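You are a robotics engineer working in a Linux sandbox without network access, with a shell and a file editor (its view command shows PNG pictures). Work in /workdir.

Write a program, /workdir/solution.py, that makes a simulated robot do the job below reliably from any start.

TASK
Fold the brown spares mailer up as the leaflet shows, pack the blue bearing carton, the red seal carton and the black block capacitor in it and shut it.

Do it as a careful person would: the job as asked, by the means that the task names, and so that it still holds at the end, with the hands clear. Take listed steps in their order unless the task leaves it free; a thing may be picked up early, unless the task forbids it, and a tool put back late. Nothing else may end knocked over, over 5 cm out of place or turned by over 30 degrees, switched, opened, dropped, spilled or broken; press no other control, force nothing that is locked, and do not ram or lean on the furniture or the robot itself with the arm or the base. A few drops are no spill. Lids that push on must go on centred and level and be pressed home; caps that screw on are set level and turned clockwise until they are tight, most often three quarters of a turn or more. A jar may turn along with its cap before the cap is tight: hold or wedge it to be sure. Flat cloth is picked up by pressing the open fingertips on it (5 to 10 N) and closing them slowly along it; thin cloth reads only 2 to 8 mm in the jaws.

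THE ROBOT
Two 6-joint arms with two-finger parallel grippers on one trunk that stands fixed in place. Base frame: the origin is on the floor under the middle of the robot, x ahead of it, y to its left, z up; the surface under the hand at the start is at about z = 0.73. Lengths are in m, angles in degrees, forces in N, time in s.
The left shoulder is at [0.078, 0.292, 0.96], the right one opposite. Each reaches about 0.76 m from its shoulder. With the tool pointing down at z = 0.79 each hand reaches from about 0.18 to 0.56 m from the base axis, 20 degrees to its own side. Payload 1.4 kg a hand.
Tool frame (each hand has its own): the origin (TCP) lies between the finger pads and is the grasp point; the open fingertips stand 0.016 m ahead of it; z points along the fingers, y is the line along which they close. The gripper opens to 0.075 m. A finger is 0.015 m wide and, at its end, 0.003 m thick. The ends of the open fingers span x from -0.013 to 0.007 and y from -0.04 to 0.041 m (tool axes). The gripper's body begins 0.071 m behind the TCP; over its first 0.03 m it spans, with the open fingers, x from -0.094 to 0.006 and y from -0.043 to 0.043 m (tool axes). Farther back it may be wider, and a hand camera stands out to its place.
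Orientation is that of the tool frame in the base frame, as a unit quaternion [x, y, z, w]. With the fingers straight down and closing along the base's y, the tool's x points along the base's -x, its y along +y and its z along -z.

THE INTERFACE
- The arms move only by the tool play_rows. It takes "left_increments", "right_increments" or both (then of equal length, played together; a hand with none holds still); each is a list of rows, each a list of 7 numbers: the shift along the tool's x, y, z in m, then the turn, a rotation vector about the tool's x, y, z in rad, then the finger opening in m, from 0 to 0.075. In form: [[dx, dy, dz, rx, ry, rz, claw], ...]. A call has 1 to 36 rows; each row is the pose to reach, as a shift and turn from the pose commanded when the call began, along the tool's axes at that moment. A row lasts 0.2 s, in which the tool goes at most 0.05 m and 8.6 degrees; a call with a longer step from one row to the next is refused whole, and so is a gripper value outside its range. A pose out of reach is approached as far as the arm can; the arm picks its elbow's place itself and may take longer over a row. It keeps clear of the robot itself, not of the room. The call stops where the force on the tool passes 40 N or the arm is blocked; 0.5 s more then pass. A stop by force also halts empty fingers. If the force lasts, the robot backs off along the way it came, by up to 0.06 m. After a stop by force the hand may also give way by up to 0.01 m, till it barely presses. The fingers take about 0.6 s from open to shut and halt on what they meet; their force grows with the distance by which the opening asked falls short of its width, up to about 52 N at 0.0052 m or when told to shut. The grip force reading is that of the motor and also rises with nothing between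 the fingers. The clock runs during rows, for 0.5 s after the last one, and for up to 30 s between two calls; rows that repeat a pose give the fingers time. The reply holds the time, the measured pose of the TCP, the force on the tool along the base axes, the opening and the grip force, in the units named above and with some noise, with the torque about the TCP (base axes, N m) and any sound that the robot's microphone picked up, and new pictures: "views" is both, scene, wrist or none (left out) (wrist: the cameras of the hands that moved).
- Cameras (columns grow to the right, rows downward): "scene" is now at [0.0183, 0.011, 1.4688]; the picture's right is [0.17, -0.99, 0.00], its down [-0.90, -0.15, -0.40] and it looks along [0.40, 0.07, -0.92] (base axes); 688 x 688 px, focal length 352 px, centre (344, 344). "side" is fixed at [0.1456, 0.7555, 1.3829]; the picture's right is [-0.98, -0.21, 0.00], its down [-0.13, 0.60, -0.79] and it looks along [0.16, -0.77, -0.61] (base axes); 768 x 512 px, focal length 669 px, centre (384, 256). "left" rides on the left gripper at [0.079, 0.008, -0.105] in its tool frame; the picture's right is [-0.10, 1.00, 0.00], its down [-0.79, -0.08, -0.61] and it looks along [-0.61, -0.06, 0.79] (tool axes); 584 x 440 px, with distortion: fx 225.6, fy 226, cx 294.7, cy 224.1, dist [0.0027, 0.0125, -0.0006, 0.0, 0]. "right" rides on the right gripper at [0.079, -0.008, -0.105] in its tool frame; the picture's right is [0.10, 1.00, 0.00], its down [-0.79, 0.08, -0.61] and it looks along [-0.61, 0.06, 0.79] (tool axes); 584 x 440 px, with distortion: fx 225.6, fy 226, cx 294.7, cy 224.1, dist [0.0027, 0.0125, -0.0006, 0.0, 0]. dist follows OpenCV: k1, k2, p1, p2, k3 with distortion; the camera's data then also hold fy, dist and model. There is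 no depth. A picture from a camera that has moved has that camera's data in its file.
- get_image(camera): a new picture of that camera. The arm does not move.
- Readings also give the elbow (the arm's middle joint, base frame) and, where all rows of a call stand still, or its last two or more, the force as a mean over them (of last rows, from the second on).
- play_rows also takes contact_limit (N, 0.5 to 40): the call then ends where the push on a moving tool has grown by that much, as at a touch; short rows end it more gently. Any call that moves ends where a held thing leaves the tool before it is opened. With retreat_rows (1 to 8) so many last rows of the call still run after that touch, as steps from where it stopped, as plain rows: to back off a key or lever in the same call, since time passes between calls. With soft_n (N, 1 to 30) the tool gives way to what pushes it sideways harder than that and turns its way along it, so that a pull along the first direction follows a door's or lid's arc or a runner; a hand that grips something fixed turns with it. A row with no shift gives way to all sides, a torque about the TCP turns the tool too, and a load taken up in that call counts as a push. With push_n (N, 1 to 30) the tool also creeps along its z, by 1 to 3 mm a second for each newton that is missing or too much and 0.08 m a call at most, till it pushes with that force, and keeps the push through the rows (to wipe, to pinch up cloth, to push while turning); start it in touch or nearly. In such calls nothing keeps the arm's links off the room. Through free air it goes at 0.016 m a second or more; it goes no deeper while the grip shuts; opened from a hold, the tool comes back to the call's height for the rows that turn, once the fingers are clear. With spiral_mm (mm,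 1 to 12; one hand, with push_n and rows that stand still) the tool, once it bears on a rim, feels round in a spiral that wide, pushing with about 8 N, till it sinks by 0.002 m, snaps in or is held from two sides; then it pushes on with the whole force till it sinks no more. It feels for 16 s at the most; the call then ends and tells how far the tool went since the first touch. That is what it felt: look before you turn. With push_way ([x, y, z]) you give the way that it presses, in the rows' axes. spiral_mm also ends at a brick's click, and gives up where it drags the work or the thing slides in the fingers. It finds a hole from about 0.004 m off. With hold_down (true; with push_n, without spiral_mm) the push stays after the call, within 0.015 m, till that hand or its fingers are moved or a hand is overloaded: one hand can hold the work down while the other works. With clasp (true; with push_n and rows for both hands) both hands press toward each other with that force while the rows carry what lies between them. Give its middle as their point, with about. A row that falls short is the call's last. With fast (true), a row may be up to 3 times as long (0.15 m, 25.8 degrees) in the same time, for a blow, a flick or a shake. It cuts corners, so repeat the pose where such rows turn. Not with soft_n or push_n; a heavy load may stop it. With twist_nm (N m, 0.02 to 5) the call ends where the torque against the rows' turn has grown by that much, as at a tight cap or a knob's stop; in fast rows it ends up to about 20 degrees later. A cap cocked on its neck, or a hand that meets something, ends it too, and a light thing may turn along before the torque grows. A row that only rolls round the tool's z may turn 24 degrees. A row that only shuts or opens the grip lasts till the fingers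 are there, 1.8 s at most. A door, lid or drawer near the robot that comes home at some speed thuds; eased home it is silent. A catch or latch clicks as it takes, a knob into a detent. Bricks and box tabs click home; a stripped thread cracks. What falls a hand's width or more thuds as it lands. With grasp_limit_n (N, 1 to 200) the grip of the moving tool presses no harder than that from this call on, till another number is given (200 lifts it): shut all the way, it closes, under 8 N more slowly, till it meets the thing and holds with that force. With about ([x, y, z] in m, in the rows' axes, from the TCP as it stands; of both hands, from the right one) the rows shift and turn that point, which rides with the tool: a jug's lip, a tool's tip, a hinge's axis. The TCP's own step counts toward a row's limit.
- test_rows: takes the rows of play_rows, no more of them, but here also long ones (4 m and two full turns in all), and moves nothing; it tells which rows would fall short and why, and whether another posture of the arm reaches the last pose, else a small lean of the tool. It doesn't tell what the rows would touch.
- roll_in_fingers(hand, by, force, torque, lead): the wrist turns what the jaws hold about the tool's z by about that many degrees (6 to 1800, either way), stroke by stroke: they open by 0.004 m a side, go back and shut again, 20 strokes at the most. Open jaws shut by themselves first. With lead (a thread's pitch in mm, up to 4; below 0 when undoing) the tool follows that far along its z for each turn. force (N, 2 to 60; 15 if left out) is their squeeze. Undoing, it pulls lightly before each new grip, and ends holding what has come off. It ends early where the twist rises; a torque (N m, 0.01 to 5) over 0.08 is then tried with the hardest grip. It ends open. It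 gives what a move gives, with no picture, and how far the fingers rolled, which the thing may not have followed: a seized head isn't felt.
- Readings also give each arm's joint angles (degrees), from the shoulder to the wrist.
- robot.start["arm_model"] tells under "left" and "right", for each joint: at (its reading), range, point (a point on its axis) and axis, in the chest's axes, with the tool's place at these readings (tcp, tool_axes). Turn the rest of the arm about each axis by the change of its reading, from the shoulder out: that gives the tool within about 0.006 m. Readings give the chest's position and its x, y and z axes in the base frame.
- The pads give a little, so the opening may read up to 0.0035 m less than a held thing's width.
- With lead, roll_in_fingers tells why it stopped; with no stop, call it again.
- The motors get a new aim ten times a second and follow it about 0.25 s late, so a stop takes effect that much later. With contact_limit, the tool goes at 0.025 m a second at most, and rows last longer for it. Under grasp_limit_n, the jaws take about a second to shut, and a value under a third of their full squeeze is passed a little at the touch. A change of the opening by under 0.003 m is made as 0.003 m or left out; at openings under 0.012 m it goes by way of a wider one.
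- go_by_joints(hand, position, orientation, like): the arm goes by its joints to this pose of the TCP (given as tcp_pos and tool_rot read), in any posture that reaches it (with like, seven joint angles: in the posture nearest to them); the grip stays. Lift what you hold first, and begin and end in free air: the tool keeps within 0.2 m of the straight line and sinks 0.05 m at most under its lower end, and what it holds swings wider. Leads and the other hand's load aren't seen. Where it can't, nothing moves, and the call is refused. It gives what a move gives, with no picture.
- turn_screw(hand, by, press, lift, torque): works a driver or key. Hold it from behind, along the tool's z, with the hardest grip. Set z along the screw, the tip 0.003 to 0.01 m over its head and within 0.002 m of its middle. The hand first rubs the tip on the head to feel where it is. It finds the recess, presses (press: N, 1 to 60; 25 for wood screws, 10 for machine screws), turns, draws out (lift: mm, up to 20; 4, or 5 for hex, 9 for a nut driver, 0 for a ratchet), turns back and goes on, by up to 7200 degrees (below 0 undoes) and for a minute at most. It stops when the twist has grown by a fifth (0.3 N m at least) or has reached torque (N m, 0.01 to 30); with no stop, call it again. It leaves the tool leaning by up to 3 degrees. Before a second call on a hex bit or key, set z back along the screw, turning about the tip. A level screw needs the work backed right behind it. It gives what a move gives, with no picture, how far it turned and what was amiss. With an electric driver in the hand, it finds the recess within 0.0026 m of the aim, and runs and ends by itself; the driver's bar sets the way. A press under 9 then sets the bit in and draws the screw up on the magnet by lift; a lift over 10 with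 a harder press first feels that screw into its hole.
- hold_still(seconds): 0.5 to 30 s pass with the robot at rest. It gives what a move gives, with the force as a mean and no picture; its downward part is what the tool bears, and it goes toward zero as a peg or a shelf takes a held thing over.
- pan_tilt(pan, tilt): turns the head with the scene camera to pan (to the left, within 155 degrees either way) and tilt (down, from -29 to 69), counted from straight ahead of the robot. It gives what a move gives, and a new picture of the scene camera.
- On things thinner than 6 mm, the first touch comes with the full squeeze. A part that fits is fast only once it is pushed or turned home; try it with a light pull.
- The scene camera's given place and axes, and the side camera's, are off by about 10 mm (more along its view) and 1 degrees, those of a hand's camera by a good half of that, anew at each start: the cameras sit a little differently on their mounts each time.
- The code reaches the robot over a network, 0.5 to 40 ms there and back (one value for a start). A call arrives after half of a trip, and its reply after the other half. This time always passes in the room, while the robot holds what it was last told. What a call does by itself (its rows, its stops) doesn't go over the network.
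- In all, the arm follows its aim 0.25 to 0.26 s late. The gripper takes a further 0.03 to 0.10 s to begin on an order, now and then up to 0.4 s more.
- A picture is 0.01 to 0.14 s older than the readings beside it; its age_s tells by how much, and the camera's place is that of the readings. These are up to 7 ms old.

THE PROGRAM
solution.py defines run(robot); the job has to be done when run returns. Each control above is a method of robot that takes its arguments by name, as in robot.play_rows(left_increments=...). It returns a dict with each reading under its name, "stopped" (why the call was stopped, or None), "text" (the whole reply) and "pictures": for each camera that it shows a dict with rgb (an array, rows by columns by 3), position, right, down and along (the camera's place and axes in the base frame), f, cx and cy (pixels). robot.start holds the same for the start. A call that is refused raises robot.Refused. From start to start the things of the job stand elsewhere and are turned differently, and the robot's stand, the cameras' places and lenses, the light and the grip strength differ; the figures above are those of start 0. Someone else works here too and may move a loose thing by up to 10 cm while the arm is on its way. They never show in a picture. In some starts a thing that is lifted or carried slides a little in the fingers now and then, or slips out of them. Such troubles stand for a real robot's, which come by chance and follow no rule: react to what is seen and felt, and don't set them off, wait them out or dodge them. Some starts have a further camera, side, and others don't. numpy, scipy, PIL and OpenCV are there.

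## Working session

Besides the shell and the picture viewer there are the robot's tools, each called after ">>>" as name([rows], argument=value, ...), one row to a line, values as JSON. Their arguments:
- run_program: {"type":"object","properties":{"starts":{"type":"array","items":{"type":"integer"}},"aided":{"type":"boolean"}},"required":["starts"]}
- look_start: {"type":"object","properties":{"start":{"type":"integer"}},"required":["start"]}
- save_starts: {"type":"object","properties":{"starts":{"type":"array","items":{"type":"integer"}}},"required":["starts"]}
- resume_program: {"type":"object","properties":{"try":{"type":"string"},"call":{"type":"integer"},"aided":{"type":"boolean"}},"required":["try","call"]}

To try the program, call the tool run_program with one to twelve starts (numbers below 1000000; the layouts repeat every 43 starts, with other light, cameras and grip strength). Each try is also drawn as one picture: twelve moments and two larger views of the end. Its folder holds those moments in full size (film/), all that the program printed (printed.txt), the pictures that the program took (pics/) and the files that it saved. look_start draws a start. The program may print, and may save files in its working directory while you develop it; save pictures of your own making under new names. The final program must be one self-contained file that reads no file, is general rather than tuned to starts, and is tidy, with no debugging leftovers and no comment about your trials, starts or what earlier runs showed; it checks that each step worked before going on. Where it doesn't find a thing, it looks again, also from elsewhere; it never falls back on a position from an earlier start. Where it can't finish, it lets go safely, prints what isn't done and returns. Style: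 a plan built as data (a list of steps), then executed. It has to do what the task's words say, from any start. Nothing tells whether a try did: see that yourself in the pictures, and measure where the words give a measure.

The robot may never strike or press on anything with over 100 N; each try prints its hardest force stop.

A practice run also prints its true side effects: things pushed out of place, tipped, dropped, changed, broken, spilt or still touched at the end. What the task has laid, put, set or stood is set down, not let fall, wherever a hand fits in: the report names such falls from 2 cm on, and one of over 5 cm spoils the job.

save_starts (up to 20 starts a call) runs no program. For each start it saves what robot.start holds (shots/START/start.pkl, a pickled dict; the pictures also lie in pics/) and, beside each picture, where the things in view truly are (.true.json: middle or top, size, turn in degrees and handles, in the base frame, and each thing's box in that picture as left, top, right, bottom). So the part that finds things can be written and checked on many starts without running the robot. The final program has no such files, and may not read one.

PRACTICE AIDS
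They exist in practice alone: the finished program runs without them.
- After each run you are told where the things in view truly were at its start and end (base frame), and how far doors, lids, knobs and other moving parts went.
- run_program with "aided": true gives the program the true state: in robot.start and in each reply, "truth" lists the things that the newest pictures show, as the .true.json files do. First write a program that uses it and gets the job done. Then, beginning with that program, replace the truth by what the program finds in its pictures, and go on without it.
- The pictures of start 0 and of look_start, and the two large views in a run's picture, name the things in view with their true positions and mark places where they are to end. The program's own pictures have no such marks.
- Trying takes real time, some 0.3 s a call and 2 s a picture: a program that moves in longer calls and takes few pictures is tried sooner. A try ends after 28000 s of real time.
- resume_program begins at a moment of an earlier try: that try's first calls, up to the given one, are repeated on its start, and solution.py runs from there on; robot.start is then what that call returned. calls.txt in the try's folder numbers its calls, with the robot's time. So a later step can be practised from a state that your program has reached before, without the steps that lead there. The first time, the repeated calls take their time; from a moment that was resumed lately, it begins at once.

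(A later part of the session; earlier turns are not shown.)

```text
truly, at the start (base frame, m): brown spares mailer middle [0.448, 0.095, 0.731], turned -42.0 degrees; blue bearing carton middle [0.588, 0.451, 0.738], turned -142.0 degrees; brown spares mailer inside top [0.451, 0.098, 0.733], turned -42.0 degrees; red seal carton middle [0.319, 0.472, 0.74], turned 104.0 degrees; black block capacitor middle [0.579, -0.158, 0.739], turned 131.0 degrees; brown spares mailer left inner wall middle [0.305, 0.225, 0.731], turned to -0.0 degrees (shut 90.0, open 0.0); brown spares mailer left wall top middle [0.33, 0.202, 0.731], turned to -0.0 degrees (shut 90.0, open 0.0); brown spares mailer front wall middle [0.392, 0.034, 0.731], turned to 0.0 degrees (shut 90.0, open 0.0); brown spares mailer left front ear middle [0.31, 0.11, 0.731], turned to -0.0 degrees (shut 90.0, open 0.0); brown spares mailer left outer wall middle [0.355, 0.179, 0.731], turned to -0.0 degrees (shut 90.0, open 0.0); brown spares mailer left back ear middle [0.42, 0.231, 0.731], turned to 0.0 degrees (shut 90.0, open 0.0); brown spares mailer right front ear middle [0.476, -0.041, 0.731], turned to -0.0 degrees (shut 90.0, open 0.0); brown spares mailer left lid wing middle [0.481, 0.287, 0.731], turned to 0.0 degrees (shut 90.0, open 0.0); brown spares mailer back wall middle [0.504, 0.156, 0.731], turned to -0.0 degrees (shut 90.0, open 0.0); brown spares mailer right outer wall middle [0.54, 0.011, 0.731], turned to -0.0 degrees (shut 90.0, open 0.0); brown spares mailer right wall top middle [0.566, -0.013, 0.731], turned to -0.0 degrees (shut 90.0, open 0.0)
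truly, at the end (base frame, m): brown spares mailer middle [0.386, -0.004, 0.731], turned -88.0 degrees; blue bearing carton middle [0.384, 0.04, 0.741], turned 178.0 degrees; brown spares mailer inside top [0.39, -0.004, 0.733], turned -88.0 degrees; red seal carton middle [0.382, -0.002, 0.743], turned -3.0 degrees; black block capacitor middle [0.384, -0.049, 0.742], turned -179.0 degrees; brown spares mailer right wall top middle [0.388, -0.095, 0.795], turned to 81.5 degrees (shut 90.0, open 0.0); brown spares mailer left wall top middle [0.384, 0.086, 0.795], turned to 80.1 degrees (shut 90.0, open 0.0); brown spares mailer right front ear middle [0.359, -0.095, 0.762], turned to 89.5 degrees (shut 90.0, open 0.0); brown spares mailer left front ear middle [0.354, 0.085, 0.762], turned to 89.5 degrees (shut 90.0, open 0.0); brown spares mailer right outer wall middle [0.389, -0.098, 0.763], turned to 89.6 degrees (shut 90.0, open 0.0); brown spares mailer left outer wall middle [0.384, 0.089, 0.763], turned to 89.6 degrees (shut 90.0, open 0.0); brown spares mailer right inner wall middle [0.388, -0.091, 0.765], turned to 97.7 degrees (shut 90.0, open 0.0); brown spares mailer left inner wall middle [0.384, 0.082, 0.765], turned to 99.2 degrees (shut 90.0, open 0.0); brown spares mailer right lid wing middle [0.389, -0.081, 0.77], turned to 103.2 degrees (shut 90.0, open 0.0); brown spares mailer left lid wing middle [0.385, 0.074, 0.769], turned to 98.6 degrees (shut 90.0, open 0.0); brown spares mailer left back ear middle [0.412, 0.086, 0.761], turned to 89.5 degrees (shut 90.0, open 0.0)
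truly, parts that move: brown spares mailer left inner wall turns from 90 (shut) to 0 (open) degrees: -0 at the start, -0 to 110.2 on the way, 99.2 at the end; brown spares mailer left wall top turns from 90 (shut) to 0 (open) degrees: -0 at the start, -0.1 to 99 on the way, 80.1 at the end; brown spares mailer front wall turns from 90 (shut) to 0 (open) degrees: 0 at the start, -27.4 to 89.7 on the way, 89.2 at the end; brown spares mailer left front ear turns from 90 (shut) to 0 (open) degrees: -0 at the start, -0 to 172 on the way, 89.5 at the end; brown spares mailer left outer wall turns from 90 (shut) to 0 (open) degrees: -0 at the start, -5 to 90.4 on the way, 89.6 at the end; brown spares mailer left back ear turns from 90 (shut) to 0 (open) degrees: 0 at the start, 0 to 172 on the way, 89.5 at the end; brown spares mailer right front ear turns from 90 (shut) to 0 (open) degrees: -0 at the start, -0 to 172 on the way, 89.5 at the end; brown spares mailer left lid wing turns from 90 (shut) to 0 (open) degrees: 0 at the start, -1 to 172 on the way, 98.6 at the end
5 [40-51] FAIL 439,96,-42/448,95,-42 :: move the black block capacitor aside: the hand missed the black block capacitor
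   [176] STOP row 1 (right hand): the held thing left the tool; the command
15 [244] join the left ears: 382,-4,-90/393,-2,-90 back90/89
   [284] heard click
   [318] heard click
UNDONE []

start 119: the program ran to its end; ended at 621 s after 462 calls; force stops 0; side effects: none; picture: runs/116_start119/film.png
truly, at the start (base frame, m): brown spares mailer middle [0.29, -0.101, 0.731], turned -85.0 degrees; blue bearing carton middle [0.423, 0.133, 0.738], turned -51.0 degrees; brown spares mailer inside top [0.294, -0.101, 0.733], turned -85.0 degrees; red seal carton middle [0.294, 0.2, 0.74], turned 115.0 degrees; black block capacitor middle [0.275, -0.404, 0.739], turned 148.0 degrees; brown spares mailer right outer wall middle [0.301, -0.226, 0.731], turned to -0.0 degrees (shut 90.0, open 0.0); brown spares mailer right wall top middle [0.304, -0.261, 0.731], turned to -0.0 degrees (shut 90.0, open 0.0); brown spares mailer left wall top middle [0.276, 0.058, 0.731], turned to -0.0 degrees (shut 90.0, open 0.0); brown spares mailer left inner wall middle [0.273, 0.092, 0.731], turned to -0.0 degrees (shut 90.0, open 0.0); brown spares mailer right back ear middle [0.381, -0.206, 0.731], turned to 0.0 degrees (shut 90.0, open 0.0); brown spares mailer left outer wall middle [0.279, 0.023, 0.731], turned to -0.0 degrees (shut 90.0, open 0.0); brown spares mailer right inner wall middle [0.307, -0.294, 0.731], turned to -0.0 degrees (shut 90.0, open 0.0); brown spares mailer left back ear middle [0.361, 0.018, 0.731], turned to 0.0 degrees (shut 90.0, open 0.0); brown spares mailer right front ear middle [0.219, -0.221, 0.731], turned to -0.0 degrees (shut 90.0, open 0.0); brown spares mailer back wall middle [0.373, -0.094, 0.731], turned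 to -0.0 degrees (shut 90.0, open 0.0); brown spares mailer right lid wing middle [0.463, -0.192, 0.731], turned to 0.0 degrees (shut 90.0, open 0.0)
truly, at the end (base frame, m): brown spares mailer middle [0.372, 0.017, 0.731], turned -86.0 degrees; blue bearing carton middle [0.365, 0.06, 0.741], turned -86.0 degrees; brown spares mailer inside top [0.376, 0.017, 0.733], turned -86.0 degrees; red seal carton middle [0.371, 0.018, 0.743], turned -180.0 degrees; black block capacitor middle [0.37, -0.03, 0.742], turned -178.0 degrees; brown spares mailer right wall top middle [0.379, -0.073, 0.795], turned to 79.8 degrees (shut 90.0, open 0.0); brown spares mailer left wall top middle [0.365, 0.106, 0.795], turned to 79.6 degrees (shut 90.0, open 0.0); large former block middle [0.27, 0.44, 0.736], turned -8.0 degrees; brown spares mailer right front ear middle [0.349, -0.076, 0.762], turned to 89.5 degrees (shut 90.0, open 0.0); brown spares mailer left front ear middle [0.336, 0.104, 0.762], turned to 89.5 degrees (shut 90.0, open 0.0); brown spares mailer right outer wall middle [0.379, -0.077, 0.763], turned to 89.6 degrees (shut 90.0, open 0.0); brown spares mailer left outer wall middle [0.365, 0.11, 0.763], turned to 89.6 degrees (shut 90.0, open 0.0); brown spares mailer right inner wall middle [0.378, -0.07, 0.765], turned to 99.4 degrees (shut 90.0, open 0.0); brown spares mailer left inner wall middle [0.365, 0.103, 0.765], turned to 99.7 degrees (shut 90.0, open 0.0); brown spares mailer right lid wing middle [0.379, -0.06, 0.77], turned to 103.2 degrees (shut 90.0, open 0.0); brown spares mailer left lid wing middle [0.367, 0.095, 0.77], turned to 98.6 degrees (shut 90.0, open 0.0)
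truly, parts that move: brown spares mailer right outer wall turns from 90 (shut) to 0 (open) degrees: -0 at the start, -0 to 90.4 on the way, 89.6 at the end; brown spares mailer right wall top turns from 90 (shut) to 0 (open) degrees: -0 at the start, -0.1 to 98.1 on the way, 79.8 at the end; brown spares mailer left wall top turns from 90 (shut) to 0 (open) degrees: -0 at the start, -0.1 to 98.2 on the way, 79.6 at the end; brown spares mailer left inner wall turns from 90 (shut) to 0 (open) degrees: -0 at the start, -0 to 109.8 on the way, 99.7 at the end; brown spares mailer right back ear turns from 90 (shut) to 0 (open) degrees: 0 at the start, 0 to 171.7 on the way, 89.5 at the end; brown spares mailer left outer wall turns from 90 (shut) to 0 (open) degrees: -0 at the start, -4.4 to 90.4 on the way, 89.6 at the end; brown spares mailer right inner wall turns from 90 (shut) to 0 (open) degrees: -0 at the start, -0 to 111 on the way, 99.4 at the end; brown spares mailer left back ear turns from 90 (shut) to 0 (open) degrees: 0 at the start, -0.3 to 170.1 on the way, 89.5 at the end
   [158] STOP row 1 (right hand): the held thing left the tool; the command
   [159] STOP ght hand): the held thing left the tool; the commanded pose i
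15 [228] join the left ears: 382,-8,-92/378,15,-88 back90/89
   [284] heard click
   [326] heard click
   [450] STOP row 13 (left hand): the held thing left the tool; the command
UNDONE []

start 120: the program ran to its end; ended at 589 s after 434 calls; force stops 1, the hardest at 40 N; side effects: none; picture: runs/116_start120/film.png
truly, at the start (base frame, m): brown spares mailer middle [0.299, -0.023, 0.731], turned -113.0 degrees; blue bearing carton middle [0.519, 0.165, 0.738], turned -145.0 degrees; brown spares mailer inside top [0.302, -0.024, 0.733], turned -113.0 degrees; red seal carton middle [0.329, 0.259, 0.74], turned 81.0 degrees; black block capacitor middle [0.273, -0.291, 0.739], turned -48.0 degrees; brown spares mailer left inner wall middle [0.375, 0.155, 0.731], turned to -0.0 degrees (shut 90.0, open 0.0); brown spares mailer left wall top middle [0.361, 0.124, 0.731], turned to -0.0 degrees (shut 90.0, open 0.0); brown spares mailer right back ear middle [0.329, -0.158, 0.731], turned to 0.0 degrees (shut 90.0, open 0.0); brown spares mailer left outer wall middle [0.348, 0.092, 0.731], turned to -0.0 degrees (shut 90.0, open 0.0); brown spares mailer right lid wing middle [0.408, -0.184, 0.731], turned to 0.0 degrees (shut 90.0, open 0.0); brown spares mailer back wall middle [0.375, -0.056, 0.731], turned to -0.0 degrees (shut 90.0, open 0.0); brown spares mailer left front ear middle [0.268, 0.113, 0.731], turned to -0.0 degrees (shut 90.0, open 0.0); brown spares mailer left back ear middle [0.418, 0.049, 0.731], turned to 0.0 degrees (shut 90.0, open 0.0); brown spares mailer lid middle [0.45, -0.088, 0.731], turned to -0.0 degrees (shut 90.0, open 0.0); brown spares mailer right outer wall middle [0.25, -0.138, 0.731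], turned to -0.0 degrees (shut 90.0, open 0.0); brown spares mailer right wall top middle [0.236, -0.17, 0.731], turned to -0.0 degrees (shut 90.0, open 0.0)
truly, at the end (base frame, m): brown spares mailer middle [0.377, -0.008, 0.731], turned -88.0 degrees; blue bearing carton middle [0.377, 0.037, 0.741], turned 179.0 degrees; brown spares mailer inside top [0.381, -0.008, 0.733], turned -88.0 degrees; red seal carton middle [0.379, -0.006, 0.743], turned -3.0 degrees; black block capacitor middle [0.38, -0.053, 0.742], turned 3.0 degrees; brown spares mailer right wall top middle [0.381, -0.098, 0.795], turned to 80.6 degrees (shut 90.0, open 0.0); brown spares mailer left wall top middle [0.373, 0.082, 0.795], turned to 79.6 degrees (shut 90.0, open 0.0); brown spares mailer right front ear middle [0.351, -0.099, 0.762], turned to 89.5 degrees (shut 90.0, open 0.0); brown spares mailer left front ear middle [0.344, 0.081, 0.762], turned to 89.5 degrees (shut 90.0, open 0.0); brown spares mailer right outer wall middle [0.381, -0.101, 0.763], turned to 89.6 degrees (shut 90.0, open 0.0); brown spares mailer left outer wall middle [0.373, 0.086, 0.763], turned to 89.6 degrees (shut 90.0, open 0.0); brown spares mailer right inner wall middle [0.381, -0.094, 0.765], turned to 98.6 degrees (shut 90.0, open 0.0); brown spares mailer left inner wall middle [0.373, 0.079, 0.765], turned to 99.6 degrees (shut 90.0, open 0.0); brown spares mailer right lid wing middle [0.382, -0.084, 0.77], turned to 103.2 degrees (shut 90.0, open 0.0); brown spares mailer left lid wing middle [0.375, 0.071, 0.769], turned to 99.2 degrees (shut 90.0, open 0.0); brown spares mailer left back ear middle [0.401, 0.084, 0.761], turned to 89.5 degrees (shut 90.0, open 0.0)
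truly, parts that move: brown spares mailer left inner wall turns from 90 (shut) to 0 (open) degrees: -0 at the start, -0 to 110.4 on the way, 99.6 at the end; brown spares mailer left wall top turns from 90 (shut) to 0 (open) degrees: -0 at the start, -0.1 to 98.2 on the way, 79.6 at the end; brown spares mailer right back ear turns from 90 (shut) to 0 (open) degrees: 0 at the start, 0 to 170.3 on the way, 89.4 at the end; brown spares mailer left outer wall turns from 90 (shut) to 0 (open) degrees: -0 at the start, -4.1 to 90.4 on the way, 89.6 at the end; brown spares mailer right lid wing turns from 90 (shut) to 0 (open) degrees: 0 at the start, 0 to 172 on the way, 103.2 at the end; brown spares mailer back wall turns from 90 (shut) to 0 (open) degrees: -0 at the start, -0 to 138.5 on the way, 91.2 at the end; brown spares mailer left front ear turns from 90 (shut) to 0 (open) degrees: -0 at the start, -0 to 171.7 on the way, 89.5 at the end; brown spares mailer left back ear turns from 90 (shut) to 0 (open) degrees: 0 at the start, -0.4 to 169.2 on the way, 89.5 at the end
   [142] STOP row 1 (right hand): the force on the tool passed its limit at
   [143] STOP ght hand): the held thing left the tool; the commanded pose i
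15 [213] join the left ears: 378,0,-91/385,0,-91 back91/89
   [255] heard click
   [294] STOP row 4 (left hand): the held thing left the tool; the commande
   [306] heard click
   [422] STOP row 13 (left hand): the held thing left the tool; the command
UNDONE []

start 122: the program ran to its end; ended at 670 s after 497 calls; force stops 0; side effects: none; picture: runs/116_start122/film.png
truly, at the start (base frame, m): brown spares mailer middle [0.461, -0.106, 0.731], turned -93.0 degrees; blue bearing carton middle [0.65, 0.131, 0.738], turned 47.0 degrees; brown spares mailer inside top [0.465, -0.106, 0.733], turned -93.0 degrees; red seal carton middle [0.477, 0.258, 0.74], turned 161.0 degrees; black block capacitor middle [0.566, -0.325, 0.739], turned -75.0 degrees; large former block middle [0.47, 0.44, 0.736], turned -8.0 degrees; small former block middle [0.48, 0.54, 0.736], turned 8.0 degrees; brown spares mailer right front ear middle [0.374, -0.215, 0.731], turned to -0.0 degrees (shut 90.0, open 0.0); brown spares mailer front wall middle [0.378, -0.102, 0.731], turned to 0.0 degrees (shut 90.0, open 0.0); brown spares mailer right outer wall middle [0.455, -0.231, 0.731], turned to -0.0 degrees (shut 90.0, open 0.0); brown spares mailer right wall top middle [0.453, -0.266, 0.731], turned to -0.0 degrees (shut 90.0, open 0.0); steel clamp collar middle [0.595, 0.455, 0.735], turned -90.0 degrees; brown spares mailer left front ear middle [0.385, 0.01, 0.731], turned to -0.0 degrees (shut 90.0, open 0.0); brown spares mailer right inner wall middle [0.452, -0.3, 0.731], turned to -0.0 degrees (shut 90.0, open 0.0); medium former block middle [0.63, 0.545, 0.736], turned 0.0 degrees; brown spares mailer right back ear middle [0.537, -0.222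, 0.731], turned to 0.0 degrees (shut 90.0, open 0.0)
truly, at the end (base frame, m): brown spares mailer middle [0.388, -0.007, 0.731], turned -89.0 degrees; blue bearing carton middle [0.386, 0.038, 0.741], turned 88.0 degrees; brown spares mailer inside top [0.392, -0.007, 0.733], turned -89.0 degrees; red seal carton middle [0.387, -0.003, 0.743], turned 178.0 degrees; black block capacitor middle [0.391, -0.051, 0.742], turned -1.0 degrees; brown spares mailer right wall top middle [0.39, -0.097, 0.795], turned to 80.4 degrees (shut 90.0, open 0.0); brown spares mailer left wall top middle [0.386, 0.083, 0.795], turned to 80.8 degrees (shut 90.0, open 0.0); brown spares mailer right front ear middle [0.361, -0.097, 0.762], turned to 89.5 degrees (shut 90.0, open 0.0); brown spares mailer left front ear middle [0.357, 0.083, 0.762], turned to 89.5 degrees (shut 90.0, open 0.0); brown spares mailer right outer wall middle [0.39, -0.1, 0.763], turned to 89.6 degrees (shut 90.0, open 0.0); brown spares mailer left outer wall middle [0.386, 0.087, 0.763], turned to 89.6 degrees (shut 90.0, open 0.0); brown spares mailer right inner wall middle [0.39, -0.093, 0.765], turned to 98.8 degrees (shut 90.0, open 0.0); brown spares mailer left inner wall middle [0.386, 0.08, 0.765], turned to 98.5 degrees (shut 90.0, open 0.0); brown spares mailer right lid wing middle [0.391, -0.083, 0.77], turned to 103.2 degrees (shut 90.0, open 0.0); brown spares mailer left lid wing middle [0.388, 0.072, 0.77], turned to 98.9 degrees (shut 90.0, open 0.0); brown spares mailer right back ear middle [0.418, -0.096, 0.761], turned to 89.5 degrees (shut 90.0, open 0.0)
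truly, parts that move: brown spares mailer right front ear turns from 90 (shut) to 0 (open) degrees: -0 at the start, -0 to 172 on the way, 89.5 at the end; brown spares mailer front wall turns from 90 (shut) to 0 (open) degrees: 0 at the start, -28.4 to 89.5 on the way, 89.2 at the end; brown spares mailer right outer wall turns from 90 (shut) to 0 (open) degrees: -0 at the start, -0 to 90.4 on the way, 89.6 at the end; brown spares mailer right wall top turns from 90 (shut) to 0 (open) degrees: -0 at the start, -0.1 to 98.1 on the way, 80.4 at the end; brown spares mailer left front ear turns from 90 (shut) to 0 (open) degrees: -0 at the start, -0 to 172 on the way, 89.5 at the end; brown spares mailer right inner wall turns from 90 (shut) to 0 (open) degrees: -0 at the start, -0 to 110.3 on the way, 98.8 at the end; brown spares mailer right back ear turns from 90 (shut) to 0 (open) degrees: 0 at the start, 0 to 171.9 on the way, 89.5 at the end; brown spares mailer left inner wall turns from 90 (shut) to 0 (open) degrees: -0 at the start, -0 to 110.8 on the way, 98.5 at the end
   [44] STOP row 9 (left hand): the held thing left the tool; the commande
3 [36-49] FAIL 449,-100,-92/461,-106,-93 :: move the blue bearing carton aside: the blue bearing carton slipped out
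   [63] STOP row 7 (left hand): the held thing left the tool; the commande
3 [55-68] FAIL 449,-100,-92/461,-106,-93 :: move the blue bearing carton aside: the blue bearing carton slipped out
   [80] STOP row 8 (left hand): the held thing left the tool; the commande
3 [74-85] FAIL 449,-100,-92/461,-106,-93 :: move the blue bearing carton aside: the blue bearing carton slipped out
15 [254] join the left ears: 381,-6,-90/397,-8,-91 back90/90
   [311] heard click
   [365] heard click
   [467] REACH left  row 1 (row 1: the arm can't take that pose from this posture; short by 0.0 m and 3.0 degrees)
UNDONE []

start 123: the program ran to its end; ended at 634 s after 478 calls; force stops 0; side effects: none; picture: runs/116_start123/film.png
truly, at the start (base frame, m): brown spares mailer middle [0.553, -0.106, 0.731], turned 117.0 degrees; blue bearing carton middle [0.434, 0.212, 0.738], turned -121.0 degrees; brown spares mailer inside top [0.55, -0.108, 0.733], turned 117.0 degrees; red seal carton middle [0.41, 0.309, 0.74], turned 72.0 degrees; black block capacitor middle [0.353, -0.346, 0.739], turned 45.0 degrees; brown spares mailer lid middle [0.406, -0.18, 0.731], turned to -0.0 degrees (shut 90.0, open 0.0); brown spares mailer right lid wing middle [0.359, -0.086, 0.731], turned to 0.0 degrees (shut 90.0, open 0.0); brown spares mailer tuck flap middle [0.337, -0.215, 0.731], turned to -0.0 degrees (shut 90.0, open 0.0); brown spares mailer back wall middle [0.479, -0.144, 0.731], turned to -0.0 degrees (shut 90.0, open 0.0); brown spares mailer right back ear middle [0.43, -0.042, 0.731], turned to 0.0 degrees (shut 90.0, open 0.0); brown spares mailer right inner wall middle [0.466, 0.067, 0.731], turned to -0.0 degrees (shut 90.0, open 0.0); brown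 spares mailer left lid wing middle [0.453, -0.274, 0.731], turned to 0.0 degrees (shut 90.0, open 0.0); brown spares mailer right wall top middle [0.482, 0.036, 0.731], turned to -0.0 degrees (shut 90.0, open 0.0); brown spares mailer left back ear middle [0.531, -0.244, 0.731], turned to 0.0 degrees (shut 90.0, open 0.0); brown spares mailer right outer wall middle [0.497, 0.005, 0.731], turned to -0.0 degrees (shut 90.0, open 0.0); brown spares mailer left outer wall middle [0.609, -0.218, 0.731], turned to -0.0 degrees (shut 90.0, open 0.0)
truly, at the end (base frame, m): brown spares mailer middle [0.387, -0.009, 0.731], turned -89.0 degrees; blue bearing carton middle [0.387, 0.035, 0.741], turned -91.0 degrees; black block capacitor middle [0.391, -0.058, 0.742], turned 3.0 degrees; brown spares mailer right wall top middle [0.388, -0.1, 0.795], turned to 80.2 degrees (shut 90.0, open 0.0); brown spares mailer right front ear middle [0.359, -0.1, 0.762], turned to 89.5 degrees (shut 90.0, open 0.0); brown spares mailer left wall top middle [0.385, 0.081, 0.795], turned to 79.8 degrees (shut 90.0, open 0.0); brown spares mailer right outer wall middle [0.388, -0.103, 0.763], turned to 89.6 degrees (shut 90.0, open 0.0); brown spares mailer left front ear middle [0.356, 0.08, 0.762], turned to 89.5 degrees (shut 90.0, open 0.0); brown spares mailer right inner wall middle [0.388, -0.096, 0.765], turned to 99.1 degrees (shut 90.0, open 0.0); brown spares mailer right lid wing middle [0.39, -0.086, 0.77], turned to 103.2 degrees (shut 90.0, open 0.0); brown spares mailer left outer wall middle [0.385, 0.084, 0.763], turned to 89.6 degrees (shut 90.0, open 0.0); brown spares mailer left inner wall middle [0.385, 0.077, 0.765], turned to 99.4 degrees (shut 90.0, open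 0.0); brown spares mailer left lid wing middle [0.387, 0.069, 0.77], turned to 99.0 degrees (shut 90.0, open 0.0); brown spares mailer left back ear middle [0.413, 0.081, 0.761], turned to 89.5 degrees (shut 90.0, open 0.0); large former block middle [0.42, 0.44, 0.736], turned -8.0 degrees; brown spares mailer lid middle [0.387, -0.009, 0.792], turned to 91.4 degrees (shut 90.0, open 0.0)
truly, parts that move: brown spares mailer lid turns from 90 (shut) to 0 (open) degrees: -0 at the start, -10.2 to 91.5 on the way, 91.4 at the end; brown spares mailer right lid wing turns from 90 (shut) to 0 (open) degrees: 0 at the start, -0.1 to 172 on the way, 103.2 at the end; brown spares mailer tuck flap turns from 90 (shut) to 0 (open) degrees: -0 at the start, -0 to 157.6 on the way, 88.1 at the end; brown spares mailer back wall turns from 90 (shut) to 0 (open) degrees: -0 at the start, -0 to 139 on the way, 91.2 at the end; brown spares mailer right back ear turns from 90 (shut) to 0 (open) degrees: 0 at the start, 0 to 169.9 on the way, 89.4 at the end; brown spares mailer right inner wall turns from 90 (shut) to 0 (open) degrees: -0 at the start, -0 to 111.1 on the way, 99.1 at the end; brown spares mailer left lid wing turns from 90 (shut) to 0 (open) degrees: 0 at the start, -24.4 to 172 on the way, 99 at the end; brown spares mailer right wall top turns from 90 (shut) to 0 (open) degrees: -0 at the start, -0.1 to 98.3 on the way, 80.2 at the end
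   [183] STOP row 1 (right hand): the held thing left the tool; the command
   [184] STOP ght hand): the held thing left the tool; the commanded pose i
15 [250] join the left ears: 382,-8,-92/388,-7,-92 back91/89 oR5/0
   [288] STOP row 3 (right hand): the held thing left the tool; the command
   [296] heard click
   [338] STOP row 2 (left hand): the held thing left the tool; the commande
   [350] heard click
UNDONE []

start 124: the program ran to its end; ended at 732 s after 545 calls; force stops 0; side effects: none; picture: runs/116_start124/film.png
truly, at the start (base frame, m): brown spares mailer middle [0.453, -0.14, 0.731], turned -147.0 degrees; blue bearing carton middle [0.521, 0.116, 0.738], turned -116.0 degrees; brown spares mailer inside top [0.455, -0.144, 0.733], turned -147.0 degrees; red seal carton middle [0.369, 0.212, 0.74], turned -140.0 degrees; black block capacitor middle [0.386, -0.38, 0.739], turned -157.0 degrees; brown spares mailer right outer wall middle [0.348, -0.207, 0.731], turned to -0.0 degrees (shut 90.0, open 0.0); brown spares mailer right wall top middle [0.318, -0.226, 0.731], turned to -0.0 degrees (shut 90.0, open 0.0); brown spares mailer right inner wall middle [0.29, -0.244, 0.731], turned to -0.0 degrees (shut 90.0, open 0.0); brown spares mailer right front ear middle [0.314, -0.132, 0.731], turned to -0.0 degrees (shut 90.0, open 0.0); brown spares mailer right back ear middle [0.402, -0.269, 0.731], turned to 0.0 degrees (shut 90.0, open 0.0); brown spares mailer front wall middle [0.408, -0.07, 0.731], turned to 0.0 degrees (shut 90.0, open 0.0); brown spares mailer back wall middle [0.498, -0.21, 0.731], turned to -0.0 degrees (shut 90.0, open 0.0); brown spares mailer right lid wing middle [0.453, -0.335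, 0.731], turned to 0.0 degrees (shut 90.0, open 0.0); brown spares mailer lid middle [0.541, -0.279, 0.731], turned to -0.0 degrees (shut 90.0, open 0.0); brown spares mailer left front ear middle [0.504, -0.011, 0.731], turned to -0.0 degrees (shut 90.0, open 0.0); brown spares mailer left outer wall middle [0.558, -0.073, 0.731], turned to -0.0 degrees (shut 90.0, open 0.0)
truly, at the end (base frame, m): brown spares mailer middle [0.381, 0.001, 0.731], turned -87.0 degrees; blue bearing carton middle [0.377, 0.046, 0.741], turned -1.0 degrees; red seal carton middle [0.382, 0.004, 0.743], turned 178.0 degrees; brown spares mailer right wall top middle [0.386, -0.089, 0.795], turned to 79.7 degrees (shut 90.0, open 0.0); brown spares mailer left wall top middle [0.377, 0.091, 0.795], turned to 81.2 degrees (shut 90.0, open 0.0); brown spares mailer right front ear middle [0.357, -0.091, 0.762], turned to 89.5 degrees (shut 90.0, open 0.0); brown spares mailer left front ear middle [0.348, 0.089, 0.762], turned to 89.5 degrees (shut 90.0, open 0.0); brown spares mailer right outer wall middle [0.386, -0.093, 0.763], turned to 89.6 degrees (shut 90.0, open 0.0); brown spares mailer left outer wall middle [0.377, 0.094, 0.763], turned to 89.6 degrees (shut 90.0, open 0.0); brown spares mailer right inner wall middle [0.386, -0.086, 0.765], turned to 99.5 degrees (shut 90.0, open 0.0); brown spares mailer left inner wall middle [0.377, 0.087, 0.765], turned to 98.1 degrees (shut 90.0, open 0.0); brown spares mailer right lid wing middle [0.387, -0.076, 0.77], turned to 103.2 degrees (shut 90.0, open 0.0); brown spares mailer left lid wing middle [0.379, 0.079, 0.769], turned to 98.8 degrees (shut 90.0, open 0.0); large former block middle [0.42, 0.39, 0.736], turned -8.0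 degrees; brown spares mailer left back ear middle [0.405, 0.092, 0.761], turned to 89.5 degrees (shut 90.0, open 0.0); brown spares mailer right back ear middle [0.414, -0.088, 0.761], turned to 89.5 degrees (shut 90.0, open 0.0)
truly, parts that move: brown spares mailer right outer wall turns from 90 (shut) to 0 (open) degrees: -0 at the start, -0 to 90.4 on the way, 89.6 at the end; brown spares mailer right wall top turns from 90 (shut) to 0 (open) degrees: -0 at the start, -0.1 to 98.1 on the way, 79.7 at the end; brown spares mailer right inner wall turns from 90 (shut) to 0 (open) degrees: -0 at the start, -0 to 110.5 on the way, 99.5 at the end; brown spares mailer right front ear turns from 90 (shut) to 0 (open) degrees: -0 at the start, -0 to 172 on the way, 89.5 at the end; brown spares mailer right back ear turns from 90 (shut) to 0 (open) degrees: 0 at the start, 0 to 170.9 on the way, 89.5 at the end; brown spares mailer front wall turns from 90 (shut) to 0 (open) degrees: 0 at the start, -27.3 to 90.1 on the way, 89.2 at the end; brown spares mailer back wall turns from 90 (shut) to 0 (open) degrees: -0 at the start, -0 to 138.8 on the way, 91.2 at the end; brown spares mailer right lid wing turns from 90 (shut) to 0 (open) degrees: 0 at the start, 0 to 172 on the way, 103.2 at the end
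   [42] STOP row 12 (left hand): the held thing left the tool; the command
3 [36-47] FAIL 441,-143,-148/453,-140,-147 :: move the blue bearing carton aside: the blue bearing carton slipped out
   [166] STOP row 1 (right hand): the held thing left the tool; the command
   [167] STOP ght hand): the held thing left the tool; the commanded pose i
15 [234] join the left ears: 380,-6,-91/392,-3,-90 back89/88
   [274] STOP row 2 (right hand): the held thing left the tool; the command
   [296] heard click
   [326] STOP row 2 (left hand): the held thing left the tool; the commande
   [334] heard click
   [364] STOP row 12 (left hand): the held thing left the tool; the command
19 [355-369] FAIL 383,-0,-90/392,2,-89 lid-3/-1 tL75/81 iL86/98 :: pack the blue bearing carton: the blue bearing carton slipped out
19 [375-391] FAIL 383,-0,-90/392,2,-89 lid-2 tL72/81 iR92/100 :: pack the blue bearing carton: the blue bearing carton lies where the hand cannot take it
19 [395-411] FAIL 384,-1,-90/392,2,-89 lid-2/-1 tL70/81 iL78/98 :: pack the blue bearing carton: the hand missed the blue bearing carton
   [533] STOP row 13 (left hand): the held thing left the tool; the command
UNDONE []

start 126: the program ran to its end; ended at 771 s after 557 calls; force stops 1, the hardest at 42 N; side effects: none; picture: runs/116_start126/film.png
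truly, at the start (base frame, m): brown spares mailer middle [0.414, -0.054, 0.731], turned -126.0 degrees; blue bearing carton middle [0.482, 0.225, 0.738], turned 73.0 degrees; brown spares mailer inside top [0.417, -0.056, 0.733], turned -126.0 degrees; red seal carton middle [0.465, 0.304, 0.74], turned -37.0 degrees; black block capacitor middle [0.513, -0.388, 0.739], turned -131.0 degrees; brown spares mailer left front ear middle [0.414, 0.085, 0.731], turned to -0.0 degrees (shut 90.0, open 0.0); brown spares mailer front wall middle [0.347, -0.005, 0.731], turned to 0.0 degrees (shut 90.0, open 0.0); brown spares mailer right wall top middle [0.319, -0.183, 0.731], turned to -0.0 degrees (shut 90.0, open 0.0); brown spares mailer right outer wall middle [0.34, -0.155, 0.731], turned to -0.0 degrees (shut 90.0, open 0.0); brown spares mailer right front ear middle [0.281, -0.096, 0.731], turned to -0.0 degrees (shut 90.0, open 0.0); brown spares mailer right inner wall middle [0.299, -0.21, 0.731], turned to -0.0 degrees (shut 90.0, open 0.0); brown spares mailer left outer wall middle [0.488, 0.047, 0.731], turned to -0.0 degrees (shut 90.0, open 0.0); brown spares mailer right back ear middle [0.413, -0.193, 0.731], turned to 0.0 degrees (shut 90.0, open 0.0); brown spares mailer left wall top middle [0.508, 0.075, 0.731], turned to -0.0 degrees (shut 90.0, open 0.0); brown spares mailer left inner wall middle [0.528, 0.102, 0.731], turned to -0.0 degrees (shut 90.0, open 0.0); brown spares mailer back wall middle [0.481, -0.103, 0.731], turned to -0.0 degrees (shut 90.0, open 0.0)
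truly, at the end (base frame, m): brown spares mailer middle [0.376, 0.007, 0.731], turned -85.0 degrees; blue bearing carton middle [0.373, 0.052, 0.741], turned 92.0 degrees; brown spares mailer inside top [0.38, 0.007, 0.733], turned -85.0 degrees; red seal carton middle [0.38, 0.01, 0.743], turned 1.0 degrees; black block capacitor middle [0.379, -0.038, 0.742], turned -174.0 degrees; brown spares mailer right wall top middle [0.385, -0.083, 0.795], turned to 80.1 degrees (shut 90.0, open 0.0); brown spares mailer left wall top middle [0.368, 0.097, 0.795], turned to 80.4 degrees (shut 90.0, open 0.0); brown spares mailer right front ear middle [0.355, -0.085, 0.762], turned to 89.5 degrees (shut 90.0, open 0.0); brown spares mailer left front ear middle [0.339, 0.094, 0.762], turned to 89.5 degrees (shut 90.0, open 0.0); brown spares mailer right outer wall middle [0.385, -0.086, 0.763], turned to 89.6 degrees (shut 90.0, open 0.0); brown spares mailer left outer wall middle [0.368, 0.1, 0.763], turned to 89.6 degrees (shut 90.0, open 0.0); brown spares mailer right inner wall middle [0.384, -0.079, 0.765], turned to 99.2 degrees (shut 90.0, open 0.0); brown spares mailer left inner wall middle [0.369, 0.093, 0.765], turned to 98.9 degrees (shut 90.0, open 0.0); brown spares mailer right lid wing middle [0.385, -0.069, 0.77], turned to 103.2 degrees (shut 90.0, open 0.0); brown spares mailer left lid wing middle [0.371, 0.085, 0.77], turned to 99.0 degrees (shut 90.0, open 0.0); brown spares mailer left back ear middle [0.396, 0.099, 0.761], turned to 89.5 degrees (shut 90.0, open 0.0)
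truly, parts that move: brown spares mailer left front ear turns from 90 (shut) to 0 (open) degrees: -0 at the start, -0 to 172 on the way, 89.5 at the end; brown spares mailer front wall turns from 90 (shut) to 0 (open) degrees: 0 at the start, -27.4 to 89.9 on the way, 89.2 at the end; brown spares mailer right wall top turns from 90 (shut) to 0 (open) degrees: -0 at the start, -0.1 to 98.1 on the way, 80.1 at the end; brown spares mailer right outer wall turns from 90 (shut) to 0 (open) degrees: -0 at the start, -0.1 to 90.4 on the way, 89.6 at the end; brown spares mailer right front ear turns from 90 (shut) to 0 (open) degrees: -0 at the start, -0 to 171.9 on the way, 89.5 at the end; brown spares mailer right inner wall turns from 90 (shut) to 0 (open) degrees: -0 at the start, -0 to 111.4 on the way, 99.2 at the end; brown spares mailer left outer wall turns from 90 (shut) to 0 (open) degrees: -0 at the start, -5.2 to 90.4 on the way, 89.6 at the end; brown spares mailer right back ear turns from 90 (shut) to 0 (open) degrees: 0 at the start, 0 to 171.2 on the way, 89.4 at the end
   [41] REACH left  row 7 (row 7: joint 4 at its end (1 is at the shoulder); short by 0.025 m and 1.0 degrees)
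   [108] REACH right row 4 (row 4: the arm would meet the robot's body; short by 0.005 m and 1.0 degrees)
7 [95-134] FAIL 369,-0,-91/344,6,-92 front4/-0 :: raise the front wall: the fingers missed the front wall's edge
   [152] REACH right row 1 (row 1: the arm would meet the robot's body; short by 0.004 m and 1.0 degrees)
   [152] REFUSED go_by_joints it found no way there; nothing moved
   [154] REACH right row 2 (row 2: the arm would meet the robot's body; short by 0.006 m and 2.0 degrees)
   [186] STOP row 1 (right hand): the force on the tool passed its limit at
   [187] STOP ght hand): the held thing left the tool; the commanded pose i
15 [255] join the left ears: 382,3,-91/381,14,-88 back92/90 feR80/87
   [311] heard click
   [351] heard click
   [376] STOP row 12 (left hand): the held thing left the tool; the command
   [376] heard thud
19 [366-381] FAIL 384,2,-91/378,12,-89 lid-4/-1 tL73/80 iL86/99 :: pack the blue bearing carton: the blue bearing carton slipped out
19 [387-403] FAIL 384,1,-91/378,12,-89 lid-3 tL72/80 iL86/99 tR92/80 :: pack the blue bearing carton: the blue bearing carton lies where the hand cannot take it
19 [407-423] FAIL 384,2,-91/378,12,-89 lid-5/-1 tL72/80 iL86/99 :: pack the blue bearing carton: the hand missed the blue bearing carton
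UNDONE []

start 127: the program ran to its end; ended at 571 s after 428 calls; force stops 0; side effects: none; picture: runs/116_start127/film.png
truly, at the start (base frame, m): brown spares mailer middle [0.421, 0.096, 0.731], turned -121.0 degrees; blue bearing carton middle [0.578, 0.328, 0.738], turned 56.0 degrees; brown spares mailer inside top [0.425, 0.094, 0.733], turned -121.0 degrees; red seal carton middle [0.392, 0.373, 0.74], turned -19.0 degrees; black block capacitor middle [0.493, -0.184, 0.739], turned 49.0 degrees; brown spares mailer right front ear middle [0.294, 0.041, 0.731], turned to -0.0 degrees (shut 90.0, open 0.0); brown spares mailer right wall top middle [0.34, -0.041, 0.731], turned to -0.0 degrees (shut 90.0, open 0.0); brown spares mailer right inner wall middle [0.323, -0.071, 0.731], turned to -0.0 degrees (shut 90.0, open 0.0); brown spares mailer right outer wall middle [0.358, -0.011, 0.731], turned to -0.0 degrees (shut 90.0, open 0.0); brown spares mailer left front ear middle [0.408, 0.235, 0.731], turned to -0.0 degrees (shut 90.0, open 0.0); brown spares mailer front wall middle [0.35, 0.138, 0.731], turned to 0.0 degrees (shut 90.0, open 0.0); brown spares mailer right back ear middle [0.434, -0.042, 0.731], turned to 0.0 degrees (shut 90.0, open 0.0); brown spares mailer left outer wall middle [0.485, 0.204, 0.731], turned to -0.0 degrees (shut 90.0, open 0.0); brown spares mailer left wall top middle [0.502, 0.234, 0.731], turned to -0.0 degrees (shut 90.0, open 0.0); brown spares mailer left inner wall middle [0.52, 0.263, 0.731], turned to -0.0 degrees (shut 90.0, open 0.0); brown spares mailer back wall middle [0.493, 0.054, 0.731], turned to -0.0 degrees (shut 90.0, open 0.0)
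truly, at the end (base frame, m): brown spares mailer middle [0.381, -0.006, 0.731], turned -90.0 degrees; blue bearing carton middle [0.383, 0.039, 0.741], turned 90.0 degrees; red seal carton middle [0.382, -0.005, 0.743], turned -6.0 degrees; black block capacitor middle [0.381, -0.051, 0.742], turned 0.0 degrees; brown spares mailer right wall top middle [0.382, -0.096, 0.795], turned to 80.2 degrees (shut 90.0, open 0.0); brown spares mailer left wall top middle [0.381, 0.084, 0.795], turned to 80.1 degrees (shut 90.0, open 0.0); brown spares mailer right front ear middle [0.353, -0.096, 0.762], turned to 89.5 degrees (shut 90.0, open 0.0); brown spares mailer left front ear middle [0.351, 0.084, 0.762], turned to 89.5 degrees (shut 90.0, open 0.0); brown spares mailer right outer wall middle [0.382, -0.099, 0.763], turned to 89.6 degrees (shut 90.0, open 0.0); brown spares mailer right inner wall middle [0.382, -0.092, 0.765], turned to 99.0 degrees (shut 90.0, open 0.0); brown spares mailer left outer wall middle [0.381, 0.088, 0.763], turned to 89.6 degrees (shut 90.0, open 0.0); brown spares mailer right lid wing middle [0.383, -0.082, 0.77], turned to 103.2 degrees (shut 90.0, open 0.0); brown spares mailer left inner wall middle [0.381, 0.081, 0.765], turned to 99.1 degrees (shut 90.0, open 0.0); brown spares mailer left lid wing middle [0.382, 0.073, 0.77], turned to 99.0 degrees (shut 90.0, open 0.0); brown spares mailer left back ear middle [0.409, 0.085, 0.761], turned to 89.5 degrees (shut 90.0, open 0.0); brown spares mailer lid middle [0.382, -0.006, 0.792], turned to 91.3 degrees (shut 90.0, open 0.0)
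truly, parts that move: brown spares mailer right front ear turns from 90 (shut) to 0 (open) degrees: -0 at the start, -0 to 171.5 on the way, 89.5 at the end; brown spares mailer right wall top turns from 90 (shut) to 0 (open) degrees: -0 at the start, -0.1 to 98.1 on the way, 80.2 at the end; brown spares mailer right inner wall turns from 90 (shut) to 0 (open) degrees: -0 at the start, -0 to 111.4 on the way, 99 at the end; brown spares mailer right outer wall turns from 90 (shut) to 0 (open) degrees: -0 at the start, -0 to 90.4 on the way, 89.6 at the end; brown spares mailer left front ear turns from 90 (shut) to 0 (open) degrees: -0 at the start, -0 to 172 on the way, 89.5 at the end; brown spares mailer front wall turns from 90 (shut) to 0 (open) degrees: 0 at the start, -25.1 to 89.5 on the way, 89.2 at the end; brown spares mailer right back ear turns from 90 (shut) to 0 (open) degrees: 0 at the start, 0 to 171.2 on the way, 89.5 at the end; brown spares mailer left outer wall turns from 90 (shut) to 0 (open) degrees: -0 at the start, -4.1 to 90.4 on the way, 89.6 at the end
15 [213] join the left ears: 383,-4,-90/386,-5,-90 back89/88
   [256] heard click
   [295] heard click
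   [416] STOP row 13 (left hand): the held thing left the tool; the command
UNDONE []
```

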